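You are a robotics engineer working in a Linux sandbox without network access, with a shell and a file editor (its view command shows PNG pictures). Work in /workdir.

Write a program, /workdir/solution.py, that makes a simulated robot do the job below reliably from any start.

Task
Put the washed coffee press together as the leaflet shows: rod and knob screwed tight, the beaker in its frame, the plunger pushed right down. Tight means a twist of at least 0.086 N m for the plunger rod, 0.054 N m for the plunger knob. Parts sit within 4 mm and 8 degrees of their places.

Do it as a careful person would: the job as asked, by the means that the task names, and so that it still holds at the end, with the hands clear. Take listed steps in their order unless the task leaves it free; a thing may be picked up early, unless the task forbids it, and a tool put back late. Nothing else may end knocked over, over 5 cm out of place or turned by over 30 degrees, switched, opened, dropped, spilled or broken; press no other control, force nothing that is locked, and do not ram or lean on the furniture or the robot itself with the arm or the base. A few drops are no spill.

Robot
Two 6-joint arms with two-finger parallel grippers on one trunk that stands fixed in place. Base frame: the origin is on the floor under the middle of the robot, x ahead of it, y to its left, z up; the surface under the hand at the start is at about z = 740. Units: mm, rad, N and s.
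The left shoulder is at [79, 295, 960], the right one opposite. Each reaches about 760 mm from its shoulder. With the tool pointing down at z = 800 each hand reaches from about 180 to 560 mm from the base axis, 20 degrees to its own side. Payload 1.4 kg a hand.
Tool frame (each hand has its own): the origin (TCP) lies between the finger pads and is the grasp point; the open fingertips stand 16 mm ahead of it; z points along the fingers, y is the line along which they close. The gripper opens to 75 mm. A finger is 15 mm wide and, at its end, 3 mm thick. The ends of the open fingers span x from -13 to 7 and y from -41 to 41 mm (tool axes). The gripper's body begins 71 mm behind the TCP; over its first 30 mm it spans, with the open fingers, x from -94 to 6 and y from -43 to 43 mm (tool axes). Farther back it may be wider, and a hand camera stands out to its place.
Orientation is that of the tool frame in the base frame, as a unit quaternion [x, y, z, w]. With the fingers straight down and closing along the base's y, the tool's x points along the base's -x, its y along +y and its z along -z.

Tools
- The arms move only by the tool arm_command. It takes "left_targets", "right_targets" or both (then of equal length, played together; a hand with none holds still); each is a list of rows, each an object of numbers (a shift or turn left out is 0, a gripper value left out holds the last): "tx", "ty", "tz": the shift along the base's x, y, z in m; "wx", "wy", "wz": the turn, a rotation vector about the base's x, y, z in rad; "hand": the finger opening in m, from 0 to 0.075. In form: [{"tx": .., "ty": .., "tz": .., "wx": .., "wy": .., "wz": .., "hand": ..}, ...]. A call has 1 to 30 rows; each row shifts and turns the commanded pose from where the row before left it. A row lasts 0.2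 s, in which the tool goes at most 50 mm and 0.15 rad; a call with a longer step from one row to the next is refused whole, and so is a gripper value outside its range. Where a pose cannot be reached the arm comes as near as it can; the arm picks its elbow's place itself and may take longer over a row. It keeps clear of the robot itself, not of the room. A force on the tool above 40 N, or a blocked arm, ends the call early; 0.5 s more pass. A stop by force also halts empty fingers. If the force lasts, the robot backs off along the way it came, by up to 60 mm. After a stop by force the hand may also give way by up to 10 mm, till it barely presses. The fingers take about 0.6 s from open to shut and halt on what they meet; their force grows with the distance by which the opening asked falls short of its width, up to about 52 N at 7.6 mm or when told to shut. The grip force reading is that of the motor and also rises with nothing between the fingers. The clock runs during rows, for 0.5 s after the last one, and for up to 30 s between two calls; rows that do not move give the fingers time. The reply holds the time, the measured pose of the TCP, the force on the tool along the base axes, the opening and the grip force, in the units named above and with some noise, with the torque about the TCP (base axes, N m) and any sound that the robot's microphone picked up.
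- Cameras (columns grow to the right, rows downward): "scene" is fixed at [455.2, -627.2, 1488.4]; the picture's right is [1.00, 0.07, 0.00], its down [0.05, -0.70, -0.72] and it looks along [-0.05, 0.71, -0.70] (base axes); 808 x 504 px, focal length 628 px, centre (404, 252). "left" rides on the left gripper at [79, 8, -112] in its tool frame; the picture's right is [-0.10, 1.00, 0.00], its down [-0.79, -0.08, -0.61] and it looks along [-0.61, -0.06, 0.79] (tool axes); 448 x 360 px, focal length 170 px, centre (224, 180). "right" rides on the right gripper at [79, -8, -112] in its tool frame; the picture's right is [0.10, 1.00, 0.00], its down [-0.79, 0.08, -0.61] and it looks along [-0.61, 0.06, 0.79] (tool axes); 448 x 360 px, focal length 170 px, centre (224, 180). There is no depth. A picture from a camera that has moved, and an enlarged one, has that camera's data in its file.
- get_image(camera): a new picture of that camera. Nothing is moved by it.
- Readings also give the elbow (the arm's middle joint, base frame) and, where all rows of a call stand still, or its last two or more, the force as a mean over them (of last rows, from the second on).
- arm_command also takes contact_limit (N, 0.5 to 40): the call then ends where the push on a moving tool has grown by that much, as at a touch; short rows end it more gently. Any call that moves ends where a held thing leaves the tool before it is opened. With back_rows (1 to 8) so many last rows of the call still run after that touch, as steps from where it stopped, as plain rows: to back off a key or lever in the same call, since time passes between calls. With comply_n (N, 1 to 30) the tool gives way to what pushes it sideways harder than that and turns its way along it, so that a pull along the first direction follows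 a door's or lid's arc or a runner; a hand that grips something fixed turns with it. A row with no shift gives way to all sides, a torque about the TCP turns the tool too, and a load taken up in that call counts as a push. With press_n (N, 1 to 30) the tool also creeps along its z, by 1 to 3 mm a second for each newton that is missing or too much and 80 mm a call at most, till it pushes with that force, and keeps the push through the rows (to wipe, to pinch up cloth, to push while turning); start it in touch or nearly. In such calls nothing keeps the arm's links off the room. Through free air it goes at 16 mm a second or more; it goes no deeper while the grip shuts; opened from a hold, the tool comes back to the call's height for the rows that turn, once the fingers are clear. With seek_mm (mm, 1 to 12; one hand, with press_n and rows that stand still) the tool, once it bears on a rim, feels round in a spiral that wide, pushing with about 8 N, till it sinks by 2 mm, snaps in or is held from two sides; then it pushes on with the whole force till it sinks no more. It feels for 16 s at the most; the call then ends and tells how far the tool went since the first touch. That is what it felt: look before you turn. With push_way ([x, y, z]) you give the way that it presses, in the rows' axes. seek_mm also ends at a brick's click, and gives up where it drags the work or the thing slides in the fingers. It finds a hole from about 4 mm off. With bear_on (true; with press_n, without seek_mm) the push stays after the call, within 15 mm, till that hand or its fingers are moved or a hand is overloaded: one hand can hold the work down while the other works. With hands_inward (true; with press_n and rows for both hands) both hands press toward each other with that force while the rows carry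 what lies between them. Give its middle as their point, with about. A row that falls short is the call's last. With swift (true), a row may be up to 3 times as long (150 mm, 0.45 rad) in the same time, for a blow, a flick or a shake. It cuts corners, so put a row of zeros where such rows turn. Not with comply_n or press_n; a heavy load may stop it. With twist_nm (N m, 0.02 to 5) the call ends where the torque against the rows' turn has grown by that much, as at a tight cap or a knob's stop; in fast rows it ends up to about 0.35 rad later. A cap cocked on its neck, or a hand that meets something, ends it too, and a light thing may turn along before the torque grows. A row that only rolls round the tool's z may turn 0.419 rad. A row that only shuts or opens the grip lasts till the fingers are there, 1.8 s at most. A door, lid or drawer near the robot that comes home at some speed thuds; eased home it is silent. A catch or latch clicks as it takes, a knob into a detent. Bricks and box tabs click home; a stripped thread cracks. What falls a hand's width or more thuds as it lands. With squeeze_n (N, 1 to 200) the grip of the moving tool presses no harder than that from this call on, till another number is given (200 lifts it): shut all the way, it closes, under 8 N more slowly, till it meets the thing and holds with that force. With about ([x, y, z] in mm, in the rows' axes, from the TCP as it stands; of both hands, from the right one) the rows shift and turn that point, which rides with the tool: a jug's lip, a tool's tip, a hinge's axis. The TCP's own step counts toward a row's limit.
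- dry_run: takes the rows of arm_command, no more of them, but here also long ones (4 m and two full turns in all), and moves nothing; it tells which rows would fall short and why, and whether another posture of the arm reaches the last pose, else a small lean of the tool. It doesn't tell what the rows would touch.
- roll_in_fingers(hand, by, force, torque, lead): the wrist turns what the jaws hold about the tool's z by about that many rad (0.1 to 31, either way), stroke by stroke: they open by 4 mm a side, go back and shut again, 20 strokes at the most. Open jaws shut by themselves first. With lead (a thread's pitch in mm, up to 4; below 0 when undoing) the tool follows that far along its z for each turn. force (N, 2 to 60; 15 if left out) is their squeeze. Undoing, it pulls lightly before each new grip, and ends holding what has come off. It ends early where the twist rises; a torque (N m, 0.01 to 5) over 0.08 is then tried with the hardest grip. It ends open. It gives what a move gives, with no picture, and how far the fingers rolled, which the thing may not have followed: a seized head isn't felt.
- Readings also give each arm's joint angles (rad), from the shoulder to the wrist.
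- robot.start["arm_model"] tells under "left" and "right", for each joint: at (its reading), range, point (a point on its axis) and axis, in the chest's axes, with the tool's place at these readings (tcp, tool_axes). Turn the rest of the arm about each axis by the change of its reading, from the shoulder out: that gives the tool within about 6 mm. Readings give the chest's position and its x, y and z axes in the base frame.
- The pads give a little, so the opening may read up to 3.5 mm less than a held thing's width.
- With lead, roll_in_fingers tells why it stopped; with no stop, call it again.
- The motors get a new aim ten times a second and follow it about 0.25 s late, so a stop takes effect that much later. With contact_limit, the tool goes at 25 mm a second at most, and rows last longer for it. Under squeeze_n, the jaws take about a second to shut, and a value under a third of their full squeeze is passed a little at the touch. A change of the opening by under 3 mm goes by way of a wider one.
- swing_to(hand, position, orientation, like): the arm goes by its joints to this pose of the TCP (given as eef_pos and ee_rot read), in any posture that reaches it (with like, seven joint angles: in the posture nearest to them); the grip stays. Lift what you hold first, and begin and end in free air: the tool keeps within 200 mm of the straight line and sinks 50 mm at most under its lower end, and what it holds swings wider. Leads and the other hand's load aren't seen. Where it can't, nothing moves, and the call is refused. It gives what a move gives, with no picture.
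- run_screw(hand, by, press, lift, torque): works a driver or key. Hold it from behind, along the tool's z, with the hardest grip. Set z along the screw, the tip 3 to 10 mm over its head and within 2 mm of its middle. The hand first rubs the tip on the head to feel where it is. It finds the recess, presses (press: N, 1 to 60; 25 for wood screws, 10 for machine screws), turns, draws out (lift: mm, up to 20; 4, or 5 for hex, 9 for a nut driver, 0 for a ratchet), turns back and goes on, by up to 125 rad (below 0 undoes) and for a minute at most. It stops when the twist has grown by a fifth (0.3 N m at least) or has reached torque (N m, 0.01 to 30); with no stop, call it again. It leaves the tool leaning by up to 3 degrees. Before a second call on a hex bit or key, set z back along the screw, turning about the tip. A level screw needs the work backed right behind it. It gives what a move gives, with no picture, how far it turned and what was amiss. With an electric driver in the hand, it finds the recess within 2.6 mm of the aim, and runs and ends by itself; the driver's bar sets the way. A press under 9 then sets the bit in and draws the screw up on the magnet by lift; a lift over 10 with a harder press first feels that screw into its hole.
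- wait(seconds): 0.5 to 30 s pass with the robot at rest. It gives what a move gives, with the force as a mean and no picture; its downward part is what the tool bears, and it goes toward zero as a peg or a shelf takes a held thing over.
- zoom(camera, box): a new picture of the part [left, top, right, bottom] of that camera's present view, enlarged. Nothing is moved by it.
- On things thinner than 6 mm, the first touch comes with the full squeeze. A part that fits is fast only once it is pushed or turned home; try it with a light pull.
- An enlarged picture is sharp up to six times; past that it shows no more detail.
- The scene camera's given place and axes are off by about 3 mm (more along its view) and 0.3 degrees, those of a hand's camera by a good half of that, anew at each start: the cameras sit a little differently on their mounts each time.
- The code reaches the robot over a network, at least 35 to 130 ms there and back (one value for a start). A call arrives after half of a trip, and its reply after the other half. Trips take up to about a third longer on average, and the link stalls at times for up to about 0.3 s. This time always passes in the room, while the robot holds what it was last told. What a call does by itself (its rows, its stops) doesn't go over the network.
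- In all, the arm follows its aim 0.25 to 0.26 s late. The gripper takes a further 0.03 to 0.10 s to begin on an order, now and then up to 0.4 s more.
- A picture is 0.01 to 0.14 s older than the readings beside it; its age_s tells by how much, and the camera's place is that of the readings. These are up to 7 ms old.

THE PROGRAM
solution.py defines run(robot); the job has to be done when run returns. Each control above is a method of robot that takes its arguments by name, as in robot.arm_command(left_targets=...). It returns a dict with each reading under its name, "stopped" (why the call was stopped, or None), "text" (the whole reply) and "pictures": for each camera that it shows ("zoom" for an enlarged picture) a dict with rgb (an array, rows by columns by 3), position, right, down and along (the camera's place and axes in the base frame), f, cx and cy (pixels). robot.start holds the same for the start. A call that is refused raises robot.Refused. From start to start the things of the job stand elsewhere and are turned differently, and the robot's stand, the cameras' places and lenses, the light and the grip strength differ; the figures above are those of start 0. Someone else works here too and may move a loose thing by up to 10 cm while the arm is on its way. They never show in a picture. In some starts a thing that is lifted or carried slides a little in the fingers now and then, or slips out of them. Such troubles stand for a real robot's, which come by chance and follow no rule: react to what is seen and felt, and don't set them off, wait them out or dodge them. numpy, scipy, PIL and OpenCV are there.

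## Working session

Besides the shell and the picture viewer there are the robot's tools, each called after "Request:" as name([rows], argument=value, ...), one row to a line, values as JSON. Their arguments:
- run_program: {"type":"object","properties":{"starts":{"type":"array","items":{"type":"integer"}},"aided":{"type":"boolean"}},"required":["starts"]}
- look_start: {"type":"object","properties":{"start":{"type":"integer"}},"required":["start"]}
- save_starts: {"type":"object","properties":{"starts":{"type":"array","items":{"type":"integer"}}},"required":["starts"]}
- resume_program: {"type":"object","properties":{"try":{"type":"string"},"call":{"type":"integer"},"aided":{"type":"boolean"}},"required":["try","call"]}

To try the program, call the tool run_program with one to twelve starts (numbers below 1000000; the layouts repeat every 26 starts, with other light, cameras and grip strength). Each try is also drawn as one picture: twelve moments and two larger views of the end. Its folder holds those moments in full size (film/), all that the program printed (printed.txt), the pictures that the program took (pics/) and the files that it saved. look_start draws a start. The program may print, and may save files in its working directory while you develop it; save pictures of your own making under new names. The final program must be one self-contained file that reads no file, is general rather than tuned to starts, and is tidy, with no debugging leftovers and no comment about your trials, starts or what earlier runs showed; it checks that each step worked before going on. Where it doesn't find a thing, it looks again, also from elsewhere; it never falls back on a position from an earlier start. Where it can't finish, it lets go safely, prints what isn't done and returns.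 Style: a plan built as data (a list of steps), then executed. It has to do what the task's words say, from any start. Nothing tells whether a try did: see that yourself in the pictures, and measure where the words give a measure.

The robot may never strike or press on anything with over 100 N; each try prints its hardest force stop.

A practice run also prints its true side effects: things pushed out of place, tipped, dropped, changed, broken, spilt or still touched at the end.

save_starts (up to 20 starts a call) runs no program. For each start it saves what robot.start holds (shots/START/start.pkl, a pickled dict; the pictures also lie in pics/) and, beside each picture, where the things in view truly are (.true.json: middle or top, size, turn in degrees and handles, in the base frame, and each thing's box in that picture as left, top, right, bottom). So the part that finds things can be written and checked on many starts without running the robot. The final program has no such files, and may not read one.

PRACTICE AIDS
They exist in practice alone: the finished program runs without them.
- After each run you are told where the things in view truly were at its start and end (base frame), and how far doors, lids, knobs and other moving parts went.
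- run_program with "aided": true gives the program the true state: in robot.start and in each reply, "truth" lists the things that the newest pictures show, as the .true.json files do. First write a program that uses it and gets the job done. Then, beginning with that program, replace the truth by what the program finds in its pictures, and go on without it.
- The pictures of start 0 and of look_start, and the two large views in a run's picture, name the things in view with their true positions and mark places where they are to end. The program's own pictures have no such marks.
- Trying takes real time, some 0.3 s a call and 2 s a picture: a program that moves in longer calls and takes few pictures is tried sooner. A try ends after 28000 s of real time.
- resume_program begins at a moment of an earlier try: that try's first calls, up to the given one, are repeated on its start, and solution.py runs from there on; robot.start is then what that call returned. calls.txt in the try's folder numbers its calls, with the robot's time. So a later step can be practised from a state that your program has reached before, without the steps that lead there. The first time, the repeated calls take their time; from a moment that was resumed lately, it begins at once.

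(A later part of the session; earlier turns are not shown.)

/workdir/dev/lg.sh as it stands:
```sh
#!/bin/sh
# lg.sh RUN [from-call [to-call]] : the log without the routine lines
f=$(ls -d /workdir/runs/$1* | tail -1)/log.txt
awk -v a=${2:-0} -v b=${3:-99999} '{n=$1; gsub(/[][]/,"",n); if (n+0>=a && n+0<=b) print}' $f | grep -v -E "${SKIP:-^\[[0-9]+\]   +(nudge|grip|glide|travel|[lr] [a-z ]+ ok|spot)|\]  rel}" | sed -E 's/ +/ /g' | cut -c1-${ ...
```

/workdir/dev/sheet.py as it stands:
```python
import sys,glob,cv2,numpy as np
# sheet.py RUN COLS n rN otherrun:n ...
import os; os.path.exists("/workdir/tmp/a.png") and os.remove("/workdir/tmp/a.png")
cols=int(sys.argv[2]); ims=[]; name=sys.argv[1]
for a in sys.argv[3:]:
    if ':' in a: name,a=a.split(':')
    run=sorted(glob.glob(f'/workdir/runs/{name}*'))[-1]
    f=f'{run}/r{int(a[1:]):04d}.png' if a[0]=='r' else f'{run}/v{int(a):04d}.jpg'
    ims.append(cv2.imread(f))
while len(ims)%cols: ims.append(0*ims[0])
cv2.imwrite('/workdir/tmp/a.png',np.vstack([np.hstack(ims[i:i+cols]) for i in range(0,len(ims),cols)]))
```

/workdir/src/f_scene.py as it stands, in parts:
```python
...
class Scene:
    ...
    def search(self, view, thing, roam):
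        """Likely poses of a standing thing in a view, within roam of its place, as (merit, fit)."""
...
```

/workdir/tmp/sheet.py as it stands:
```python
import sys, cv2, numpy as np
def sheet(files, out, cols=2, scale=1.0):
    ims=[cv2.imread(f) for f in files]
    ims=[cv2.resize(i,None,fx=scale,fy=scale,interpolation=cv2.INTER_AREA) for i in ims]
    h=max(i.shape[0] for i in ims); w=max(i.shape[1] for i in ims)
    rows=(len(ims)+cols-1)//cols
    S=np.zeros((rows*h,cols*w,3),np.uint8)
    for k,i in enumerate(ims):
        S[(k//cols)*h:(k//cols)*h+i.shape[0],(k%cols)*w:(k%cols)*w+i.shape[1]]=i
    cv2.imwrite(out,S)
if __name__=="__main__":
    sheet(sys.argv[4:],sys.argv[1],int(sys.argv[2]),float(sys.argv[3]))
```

View /workdir/tmp/a.png

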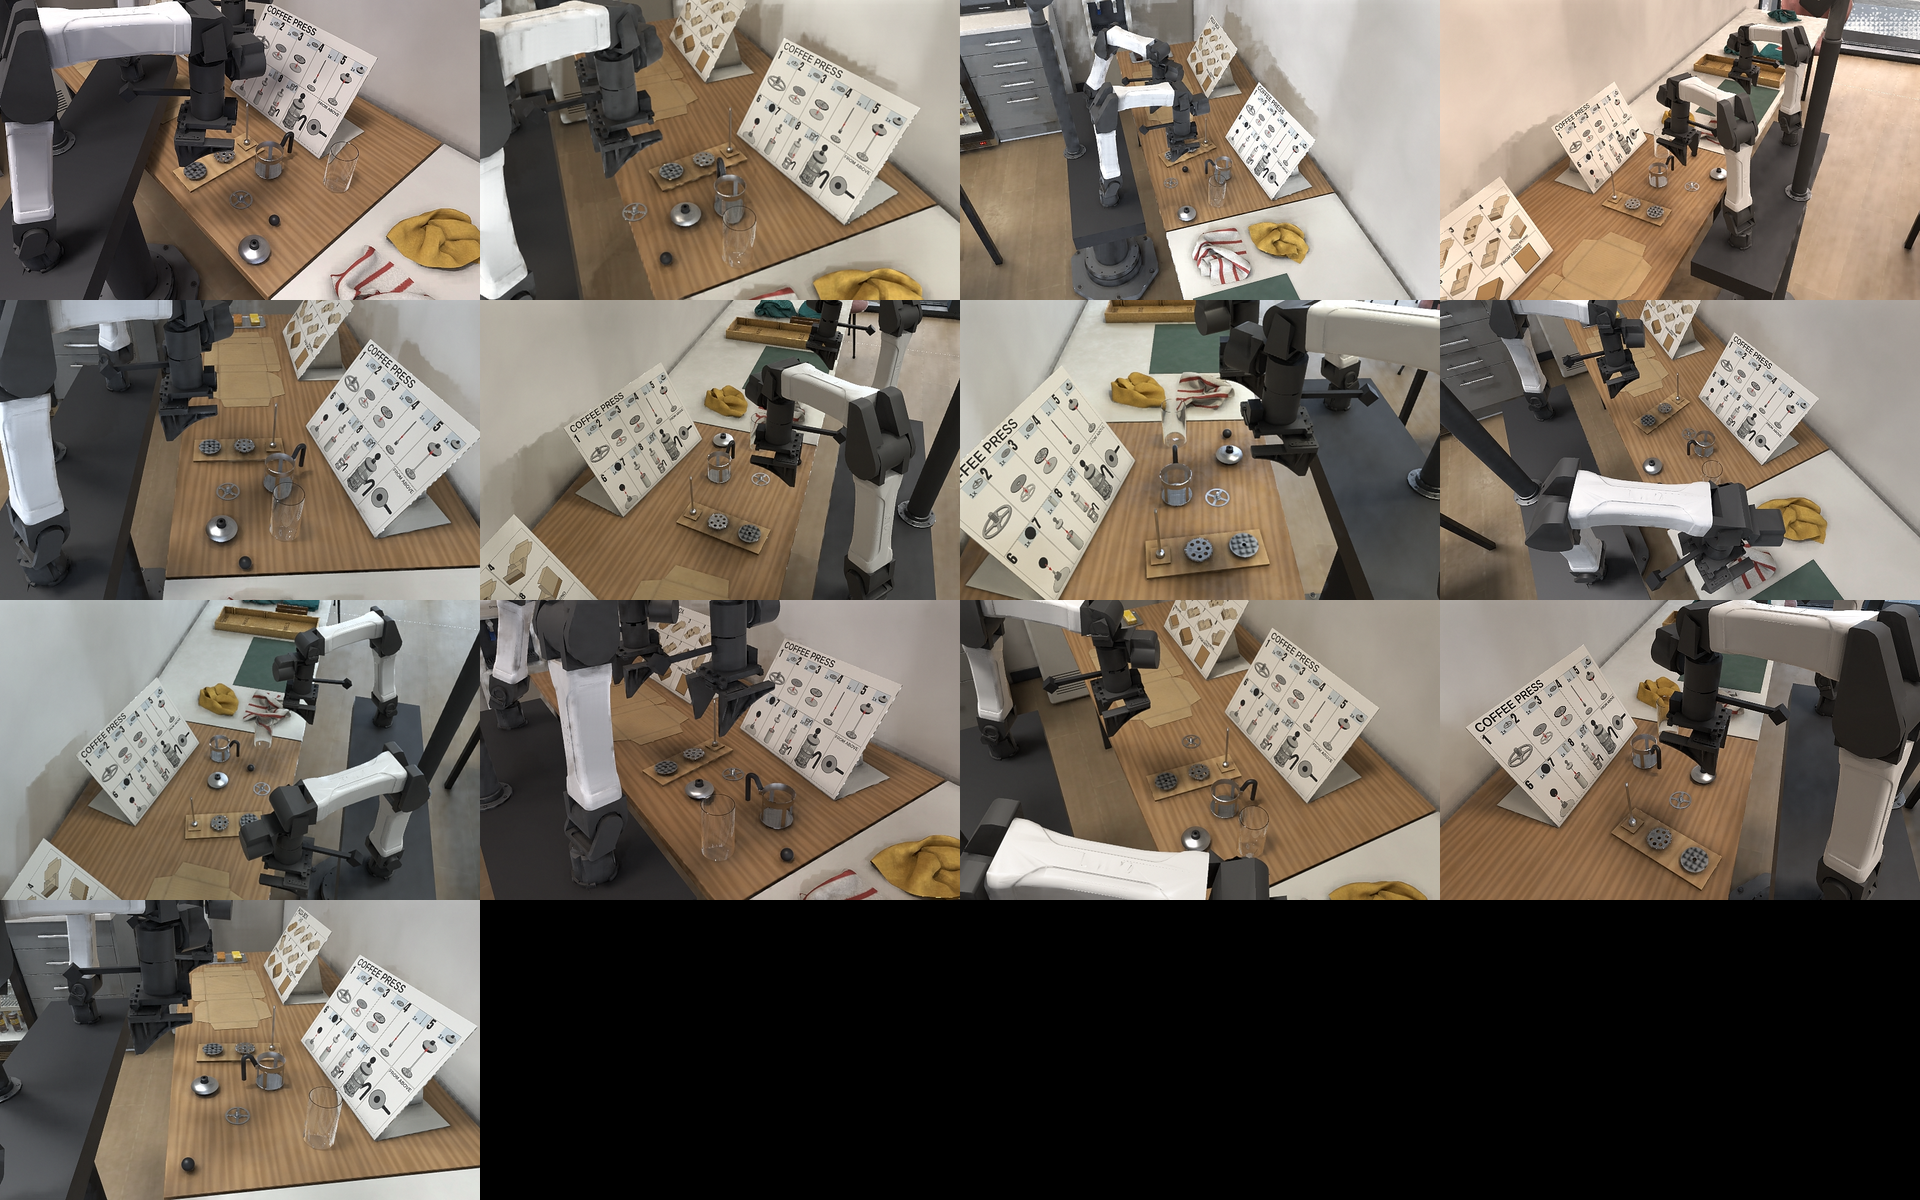

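```bash
cd /workdir; dev/lg.sh 031_start12 250 | head -50; echo; dev/lg.sh 031_start9 490 600 | head -70; ls runs/031_start9/ | grep -E '^v05[3-9]' | tr '\n' ' '
```

```text
[261] aligned 8.9
[265] wiggle
[267] l cross NO q0.32 n343 s-1.0 sd0.9 
[267] inserted
[271] stroke 2.3 twist 0.05
[276] STEP 5 screw the rod tight t 655.8 21:00:09
[280] l cross NO q0.33 n351 s-1.0 sd3.2 
[280] seat rod 12.6 [307.2 -45.1] off [ 0.1 -1.9 -40.3]
[283] seat rod 13.0 [306.2 -45. ] off [-2.6 -0.4 -1.1]
[287] stroke 3.0 twist 0.11
[290] seat rod 13.0 [304.7 -44.3] off [-3.2 0.9 -0.4]
[297] stroke 3.0 twist 0.09
[300] seat rod 12.6 [303.8 -44.4] off [-1.2 -0.6 -0.1]
[303] stroke 3.0 twist 0.13
[306] seat rod 12.2 [302.9 -44.3] off [-1.2 -0.6 0.1]
[309] stroke 3.0 twist 0.08
[312] seat rod 11.7 [301.9 -44.4] off [-1.7 0.3 -1.2]
[315] stroke 3.0 twist 0.08
[318] seat rod 11.2 [301.8 -45.2] off [-0.5 -1.1 -0.6]
[321] stroke 3.0 twist 0.12
[324] seat rod 10.8 [300.7 -45.1] off [-2.3 0.1 -0.5]
[327] stroke 3.0 twist 0.09
[330] seat rod 10.2 [300.3 -45.2] off [-1.2 -2. -0.2]
[333] stroke 3.0 twist 0.11
[336] seat rod 9.5 [299.3 -44.3] off [-1.8 -0.7 -0.1]
[339] stroke 3.0 twist 0.12
[342] seat rod 8.9 [298.3 -44.3] off [-2.8 -1.3 0.2]
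[346] stroke 3.0 twist 0.07
[349] seat rod 8.4 [297.6 -43.6] off [-1.3 -0.7 0.6]
[352] stroke 3.0 twist 0.14
[355] seat rod 7.8 [297. -43.8] off [-2. -0.3 -0.8]
[358] stroke 3.0 twist 0.24
[362] seat rod 7.0 [297. -45.] off [ -0.2 -2.8 -36.5]
[362] STEP 6 slide the lid onto the rod t 827.2 21:03:53
[362] grasp lid left tilt 0.55 [-34. 20.1 136.1 -7.3 -5.3 -8.7]
[394] aligned 8.2
[397] inserted
[402] l cross NO - sd2.9 
[403] r cross NO q0.25 n68 s-1.0 sd1.5 
[403] seat lid 13.0 [294.5 -45.1] off 
[403] RECOVER Trouble('the lid is not down on the cross plate') ['stack', 'leave']
[407] RECOVER Trouble('no way to take the lid') ['stack', 'g', 'insert', 'present', 'pick', 'g', 'choose_grasp']
[411] RECOVER Trouble('no way to take the lid') ['stack', 'g', 'insert', 'present', 'pick', 'g', 'choose_grasp']
[415] RECOVER Trouble('no way to take the lid') ['stack', 'g', 'insert', 'present', 'pick', 'g', 'choose_grasp']
[419] FAIL Traceback (most recent call last):

[492] seat knob 151.1 [ 302.8 -134.9] off [ 0.7 0.2 -0. ]
[495] stroke 3.0 twist 0.02
[498] seat knob 151.0 [ 303. -134.8] off [ 0.3 0.3 -0.2]
[501] stroke 3.0 twist 0.05
[504] seat knob 150.7 [ 303.8 -135.6] off [ 0.2 0.3 -0.5]
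[507] stroke 3.0 twist 0.05
[510] seat knob 150.5 [ 304.4 -135.8] off [ 1.1 0. -0.4]
[513] stroke 3.0 twist 0.03
[516] seat knob 148.8 [ 304. -135.5] off [-0.4 1.1 -0.7]
[519] stroke 3.0 twist 0.05
[522] seat knob 147.9 [ 304.1 -135.5] off [-0.2 0.6 -0.3]
[525] stroke 3.0 twist 0.04
[528] seat knob 147.4 [ 304.5 -135.9] off [1.2 0.6 0.2]
[531] stroke 3.0 twist 0.04
[534] seat knob 146.9 [ 304.6 -136.1] off [ 0.9 -0. 0.2]
[537] stroke 3.0 twist 0.04
[540] seat knob 146.6 [ 305. -136.3] off [-0.9 -0.8 -1.1]
[543] stroke 3.0 twist 0.18
[547] seat knob 145.1 [ 305.1 -135.8] off [ 1.3 2.3 -40.6]
[547] STEP 9 push the plunger right down in the beaker t 975.5 21:08:49
[547] grasp plunger right tilt 0.55 [ 33.8 -11.3 135.6 24.2 -0. -0. ]
[562] l plunge NO q0.36 n234 s4.6 sd1.4 
[574] aligned 12.5
[577] inserted
[583] r beaker NO q0.28 n96 s-1.0 sd1.6 
[583] r plunge NO q0.27 n216 s-1.0 sd1.7 
[583] seat plunger 3.3 [ 297.9 -267.5] off 
[583] STEP 10 stand the beaker in its frame t 1033.1 21:10:29
[583] grasp beaker left tilt 1.15 [-67.2 48.6 96.7 -31.2 0. 0. ]
[588] l beaker NO q0.29 n815 s-1.0 sd2.3 
[588] RELOCATE beaker
[593] l frame NO - sd0.5 
[598] r frame NO - sd0.3 
v0534.jpg v0540.jpg v0547.jpg v0551.jpg v0553.jpg v0559.jpg v0562.jpg v0563.jpg v0565.jpg v0566.jpg v0573.jpg v0574.jpg v0576.jpg v0577.jpg v0582.jpg v0583.jpg v0588.jpg v0589.jpg v0592.jpg v0593.jpg v0597.jpg v0598.jpg 
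```

```bash
cd /workdir; python3 dev/sheet.py 031_start9 4 547 551 553 559 562 565 566 574 576 577 582 583 r582 r583 588 r588 031_start12:402 031_start12:403 031_start9:540 031_start9:513
```

```text
[ WARN:0@0.120] global loadsave.cpp:275 findDecoder imread_('/workdir/runs/031_start9/v0513.jpg'): can't open/read file: check file path/integrity
Traceback (most recent call last):
  File "/workdir/dev/sheet.py", line 11, in <module>
    cv2.imwrite('/workdir/tmp/a.png',np.vstack([np.hstack(ims[i:i+cols]) for i in range(0,len(ims),cols)]))
                                                ~~~~~~~~~^^^^^^^^^^^^^^^
ValueError: all the input arrays must have same number of dimensions, but the array at index 0 has 3 dimension(s) and the array at index 3 has 1 dimension(s)
```

View /workdir/tmp/a.png

```text
The path /workdir/tmp/a.png does not exist. Please provide a valid path.
```

```bash
cd /workdir; python3 dev/sheet.py 031_start9 4 547 551 553 559 562 565 566 574 576 577 582 583 r582 r583 588 r588 031_start12:402 031_start12:403 031_start9:540 031_start9:534
```

```text
(no output)
```

View /workdir/tmp/a.png

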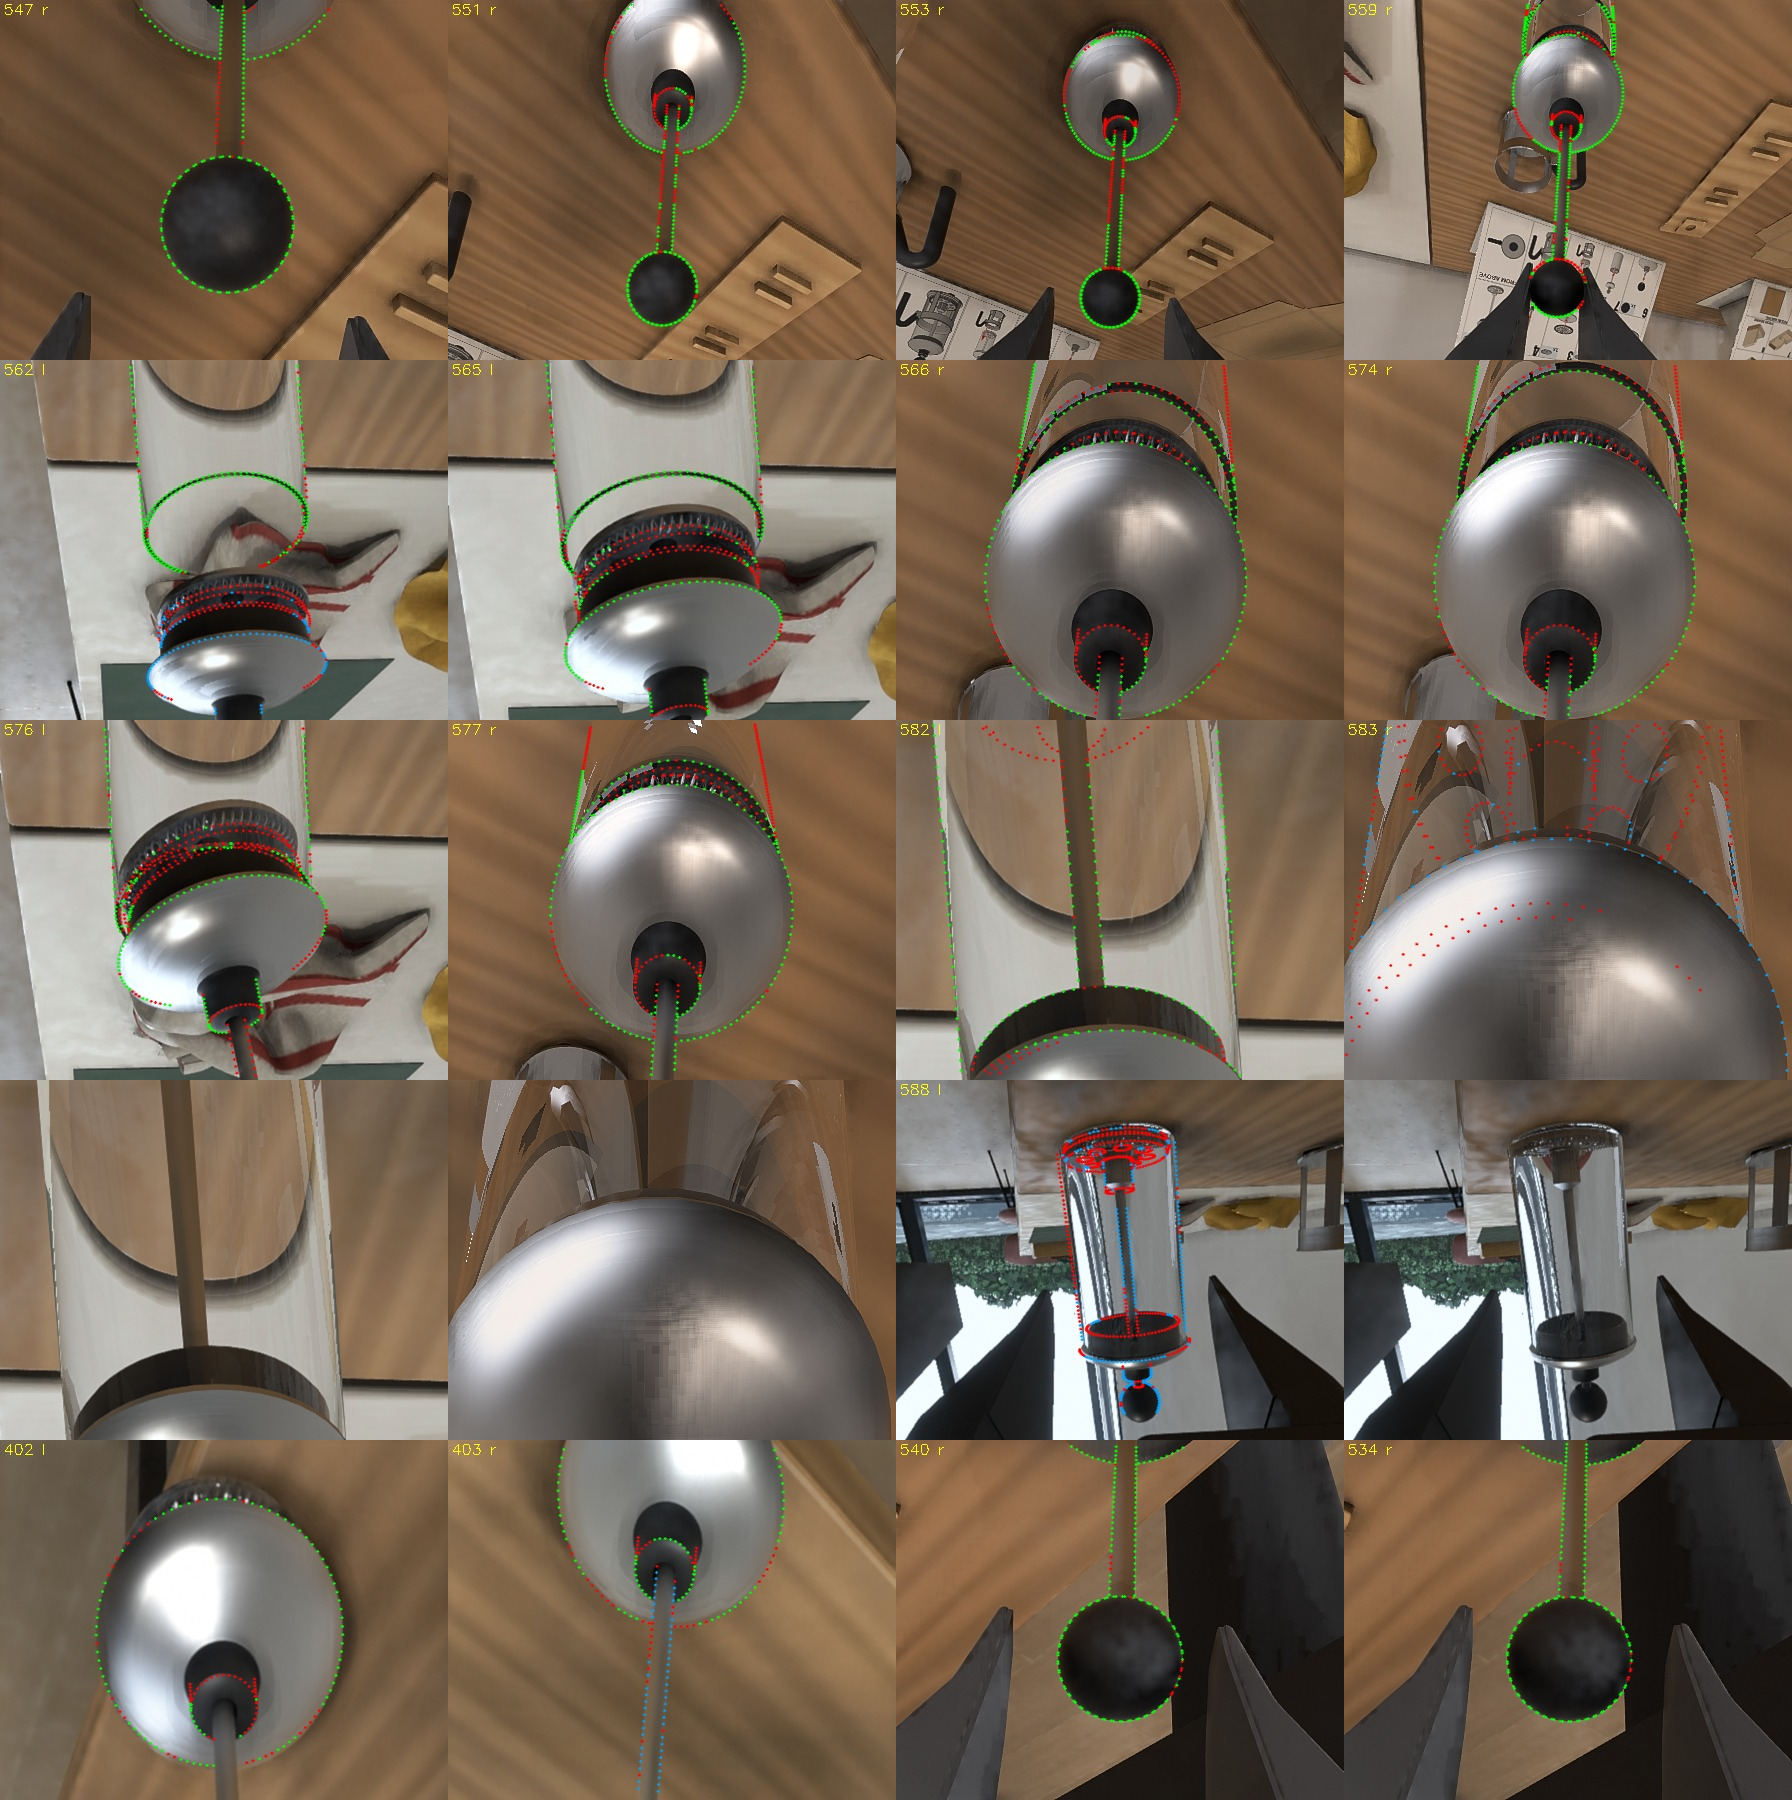

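```bash
cd /workdir; python3 - <<'E'
import re,glob,numpy as np
for d in sorted(glob.glob('runs/03[01]_*')):
    out=[]
    for l in open(d+'/log.txt'):
        m=re.search(r'^\[(\d+)\]\s+(glide|travel).*miss \[(.*)\]',l)
        if m: v=np.array(m[3].split(),float); out.append((np.linalg.norm(v[:3]),int(m[1]),m[2][0]))
    a=np.array([o[0] for o in out]); print(d,len(a),np.percentile(a,[50,90]).round(1),[(round(float(o[0]),1),o[1],o[2]) for o in sorted(out)[::-1][:4]])
E
dev/lg.sh 030_start12 160 200 | head -20; dev/lg.sh 031_start9 300 475 | head -70
```

```text
runs/030_start12 66 [1.8 3.8] [(13.0, 74, 'g'), (6.5, 81, 'g'), (5.3, 155, 't'), (4.8, 66, 'g')]
runs/030_start4 39 [3.2 4.6] [(9.7, 49, 't'), (6.7, 190, 't'), (5.0, 201, 't'), (4.7, 179, 't')]
runs/030_start5 57 [2.1 4.5] [(10.2, 284, 'g'), (6.2, 290, 't'), (5.8, 94, 'g'), (5.4, 106, 'g')]
runs/030_start9 61 [2.8 6.4] [(12.5, 44, 'g'), (11.0, 128, 'g'), (8.6, 32, 't'), (8.3, 97, 'g')]
runs/031_start12 73 [1.9 4. ] [(13.9, 137, 'g'), (6.5, 144, 'g'), (5.5, 127, 't'), (5.2, 235, 't')]
runs/031_start3 36 [2.2 6. ] [(12.7, 160, 't'), (11.4, 72, 'g'), (7.7, 163, 'g'), (6.2, 172, 't')]
runs/031_start5 74 [ 3.8 45. ] [(52.8, 320, 't'), (50.8, 310, 'g'), (48.6, 311, 'g'), (48.1, 312, 'g')]
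runs/031_start7 16 [1.6 2.7] [(4.2, 31, 'g'), (2.8, 13, 't'), (2.7, 39, 'g'), (2.5, 3, 't')]
runs/031_start9 136 [2.2 5.5] [(13.3, 799, 'g'), (12.9, 40, 'g'), (10.0, 807, 'g'), (9.7, 88, 'g')]
[161] grasp rod left tilt 0.40 [-4.5 42.2 70.6 44.3 -0. -0. ]
[167] l rod NO q0.41 n206 s-1.0 sd1.5 
[169] grasp rod left tilt 0.40 [-4.5 42.2 70.6 44.3 -0. 0. ]
[173] l rod NO q0.42 n206 s-1.0 sd1.7 
[173] RELOCATE rod
[174] grasp rod left tilt 0.40 [-4.5 42.2 70.7 44.3 -0. -0. ]
[178] l rod NO q0.41 n206 s-1.0 sd0.9 
[178] RELOCATE rod
[179] grasp rod left tilt 0.40 [-4.5 42.1 70.7 44.2 0. 0. ]
[183] l rod NO q0.41 n206 s-1.0 sd1.0 
[183] RELOCATE rod
[184] RECOVER Trouble('could not take the rod') ['start_thread', 'g', 'insert', 'present', 'pick']
[188] grasp rod left tilt 0.40 [-4.5 42.1 70.8 44.2 -0. -0. ]
[194] l rod NO q0.41 n206 s-1.0 sd1.5 
[196] grasp rod left tilt 0.40 [-4.5 42.2 70.7 44.2 -0. -0. ]
[200] l rod NO q0.41 n206 s-1.0 sd1.6 
[200] RELOCATE rod
[303] l cross NO q0.52 n491 s5.5 sd1.3 
[303] aligned 10.6
[306] l cross NO q0.48 n467 s5.4 sd1.3 
[306] inserted
[311] l cross NO - sd3.1 
[312] r cross NO q0.30 n73 s-1.0 sd1.5 
[312] seat lid 12.2 [ 309.3 -129.8] off 
[312] STEP 7 set the knob on its thread t 608.5 21:00:17
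[312] grasp knob right tilt 0.26 [-10.2 32.8 115.9 16.4 -0. -0. ]
[331] l knob NO q0.41 n18 s7.9 sd1.4 
[334] l knob NO q0.32 n14 s-1.0 sd1.2 
[342] l knob NO q0.35 n14 s7.4 sd1.1 
[343] aligned 8.0
[345] l knob NO q0.21 n38 s-1.0 sd1.2 
[347] wiggle
[348] l knob NO q0.19 n43 s-1.0 sd1.2 
[351] l cross NO q0.49 n89 s5.8 sd0.4 
[351] l knob NO q0.14 n23 s-1.0 sd1.1 
[358] l knob NO q0.13 n25 s-1.0 sd1.0 
[359] aligned 13.7
[361] l knob NO q0.15 n31 s-1.0 sd1.2 
[363] wiggle
[364] l knob NO q0.20 n40 s-1.0 sd1.2 
[367] l knob NO - sd1.1 
[370] l knob NO - sd1.1 
[377] l knob NO q0.33 n14 s5.8 sd0.9 
[385] l knob NO q0.34 n14 s6.4 sd0.9 
[393] l knob NO q0.34 n14 s6.0 sd0.9 
[397] l knob NO q0.34 n14 s8.0 sd0.8 
[398] r cross NO q0.37 n95 s5.0 sd0.5 
[398] aligned 9.0
[400] l knob NO q0.21 n40 s-1.0 sd1.1 
[402] wiggle
[403] l knob NO q0.22 n38 s-1.0 sd1.1 
[406] l knob NO q0.16 n27 s-1.0 sd1.0 
[407] aligned 13.9
[409] l knob NO q0.17 n41 s-1.0 sd1.2 
[411] wiggle
[412] l knob NO q0.19 n42 s-1.0 sd1.1 
[414] RECOVER Trouble('the knob does not go onto the cross plate') ['start_thread', 'g', 'insert']
[426] l knob NO q0.52 n33 s5.7 sd1.0 
[427] r cross NO q0.43 n109 s4.9 sd0.2 
[430] r cross NO q0.47 n129 s8.7 sd1.0 
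[438] r cross NO q0.45 n115 s8.8 sd1.1 
[442] r cross NO q0.47 n114 s9.0 sd1.1 
[449] l cross NO q0.51 n85 s5.2 sd0.3 
[450] r cross NO q0.46 n113 s8.2 sd1.1 
[452] r cross NO q0.51 n273 s5.5 sd1.8 
[460] r cross NO q0.43 n117 s7.7 sd1.6 
[460] aligned 10.0
[463] inserted
[467] stroke 2.2 twist 0.05
[472] STEP 8 screw the knob tight t 824.9 21:05:39
```

```bash
cd /workdir; ls runs/031_start9 | grep -E '^v0(3[1-4]|4[2-6])' | tr '\n' ' '; python3 dev/sheet.py 031_start9 4 303 328 331 332 342 345 426 427 459 460 462 463 2>&1 | tail -1
```

```text
v0311.jpg v0312.jpg v0317.jpg v0319.jpg v0327.jpg v0331.jpg v0332.jpg v0334.jpg v0335.jpg v0342.jpg v0343.jpg v0345.jpg v0346.jpg v0348.jpg v0349.jpg v0422.jpg v0426.jpg v0427.jpg v0429.jpg v0430.jpg v0437.jpg v0438.jpg v0441.jpg v0442.jpg v0449.jpg v0450.jpg v0451.jpg v0452.jpg v0459.jpg v0460.jpg v0462.jpg v0463.jpg v0468.jpg ValueError: all the input arrays must have same number of dimensions, but the array at index 0 has 3 dimension(s) and the array at index 1 has 1 dimension(s)
```

```bash
cd /workdir; python3 dev/sheet.py 031_start9 4 327 331 332 342 422 426 427 430 459 460 462 463 2>&1 | tail -1
```

```text
(no output)
```

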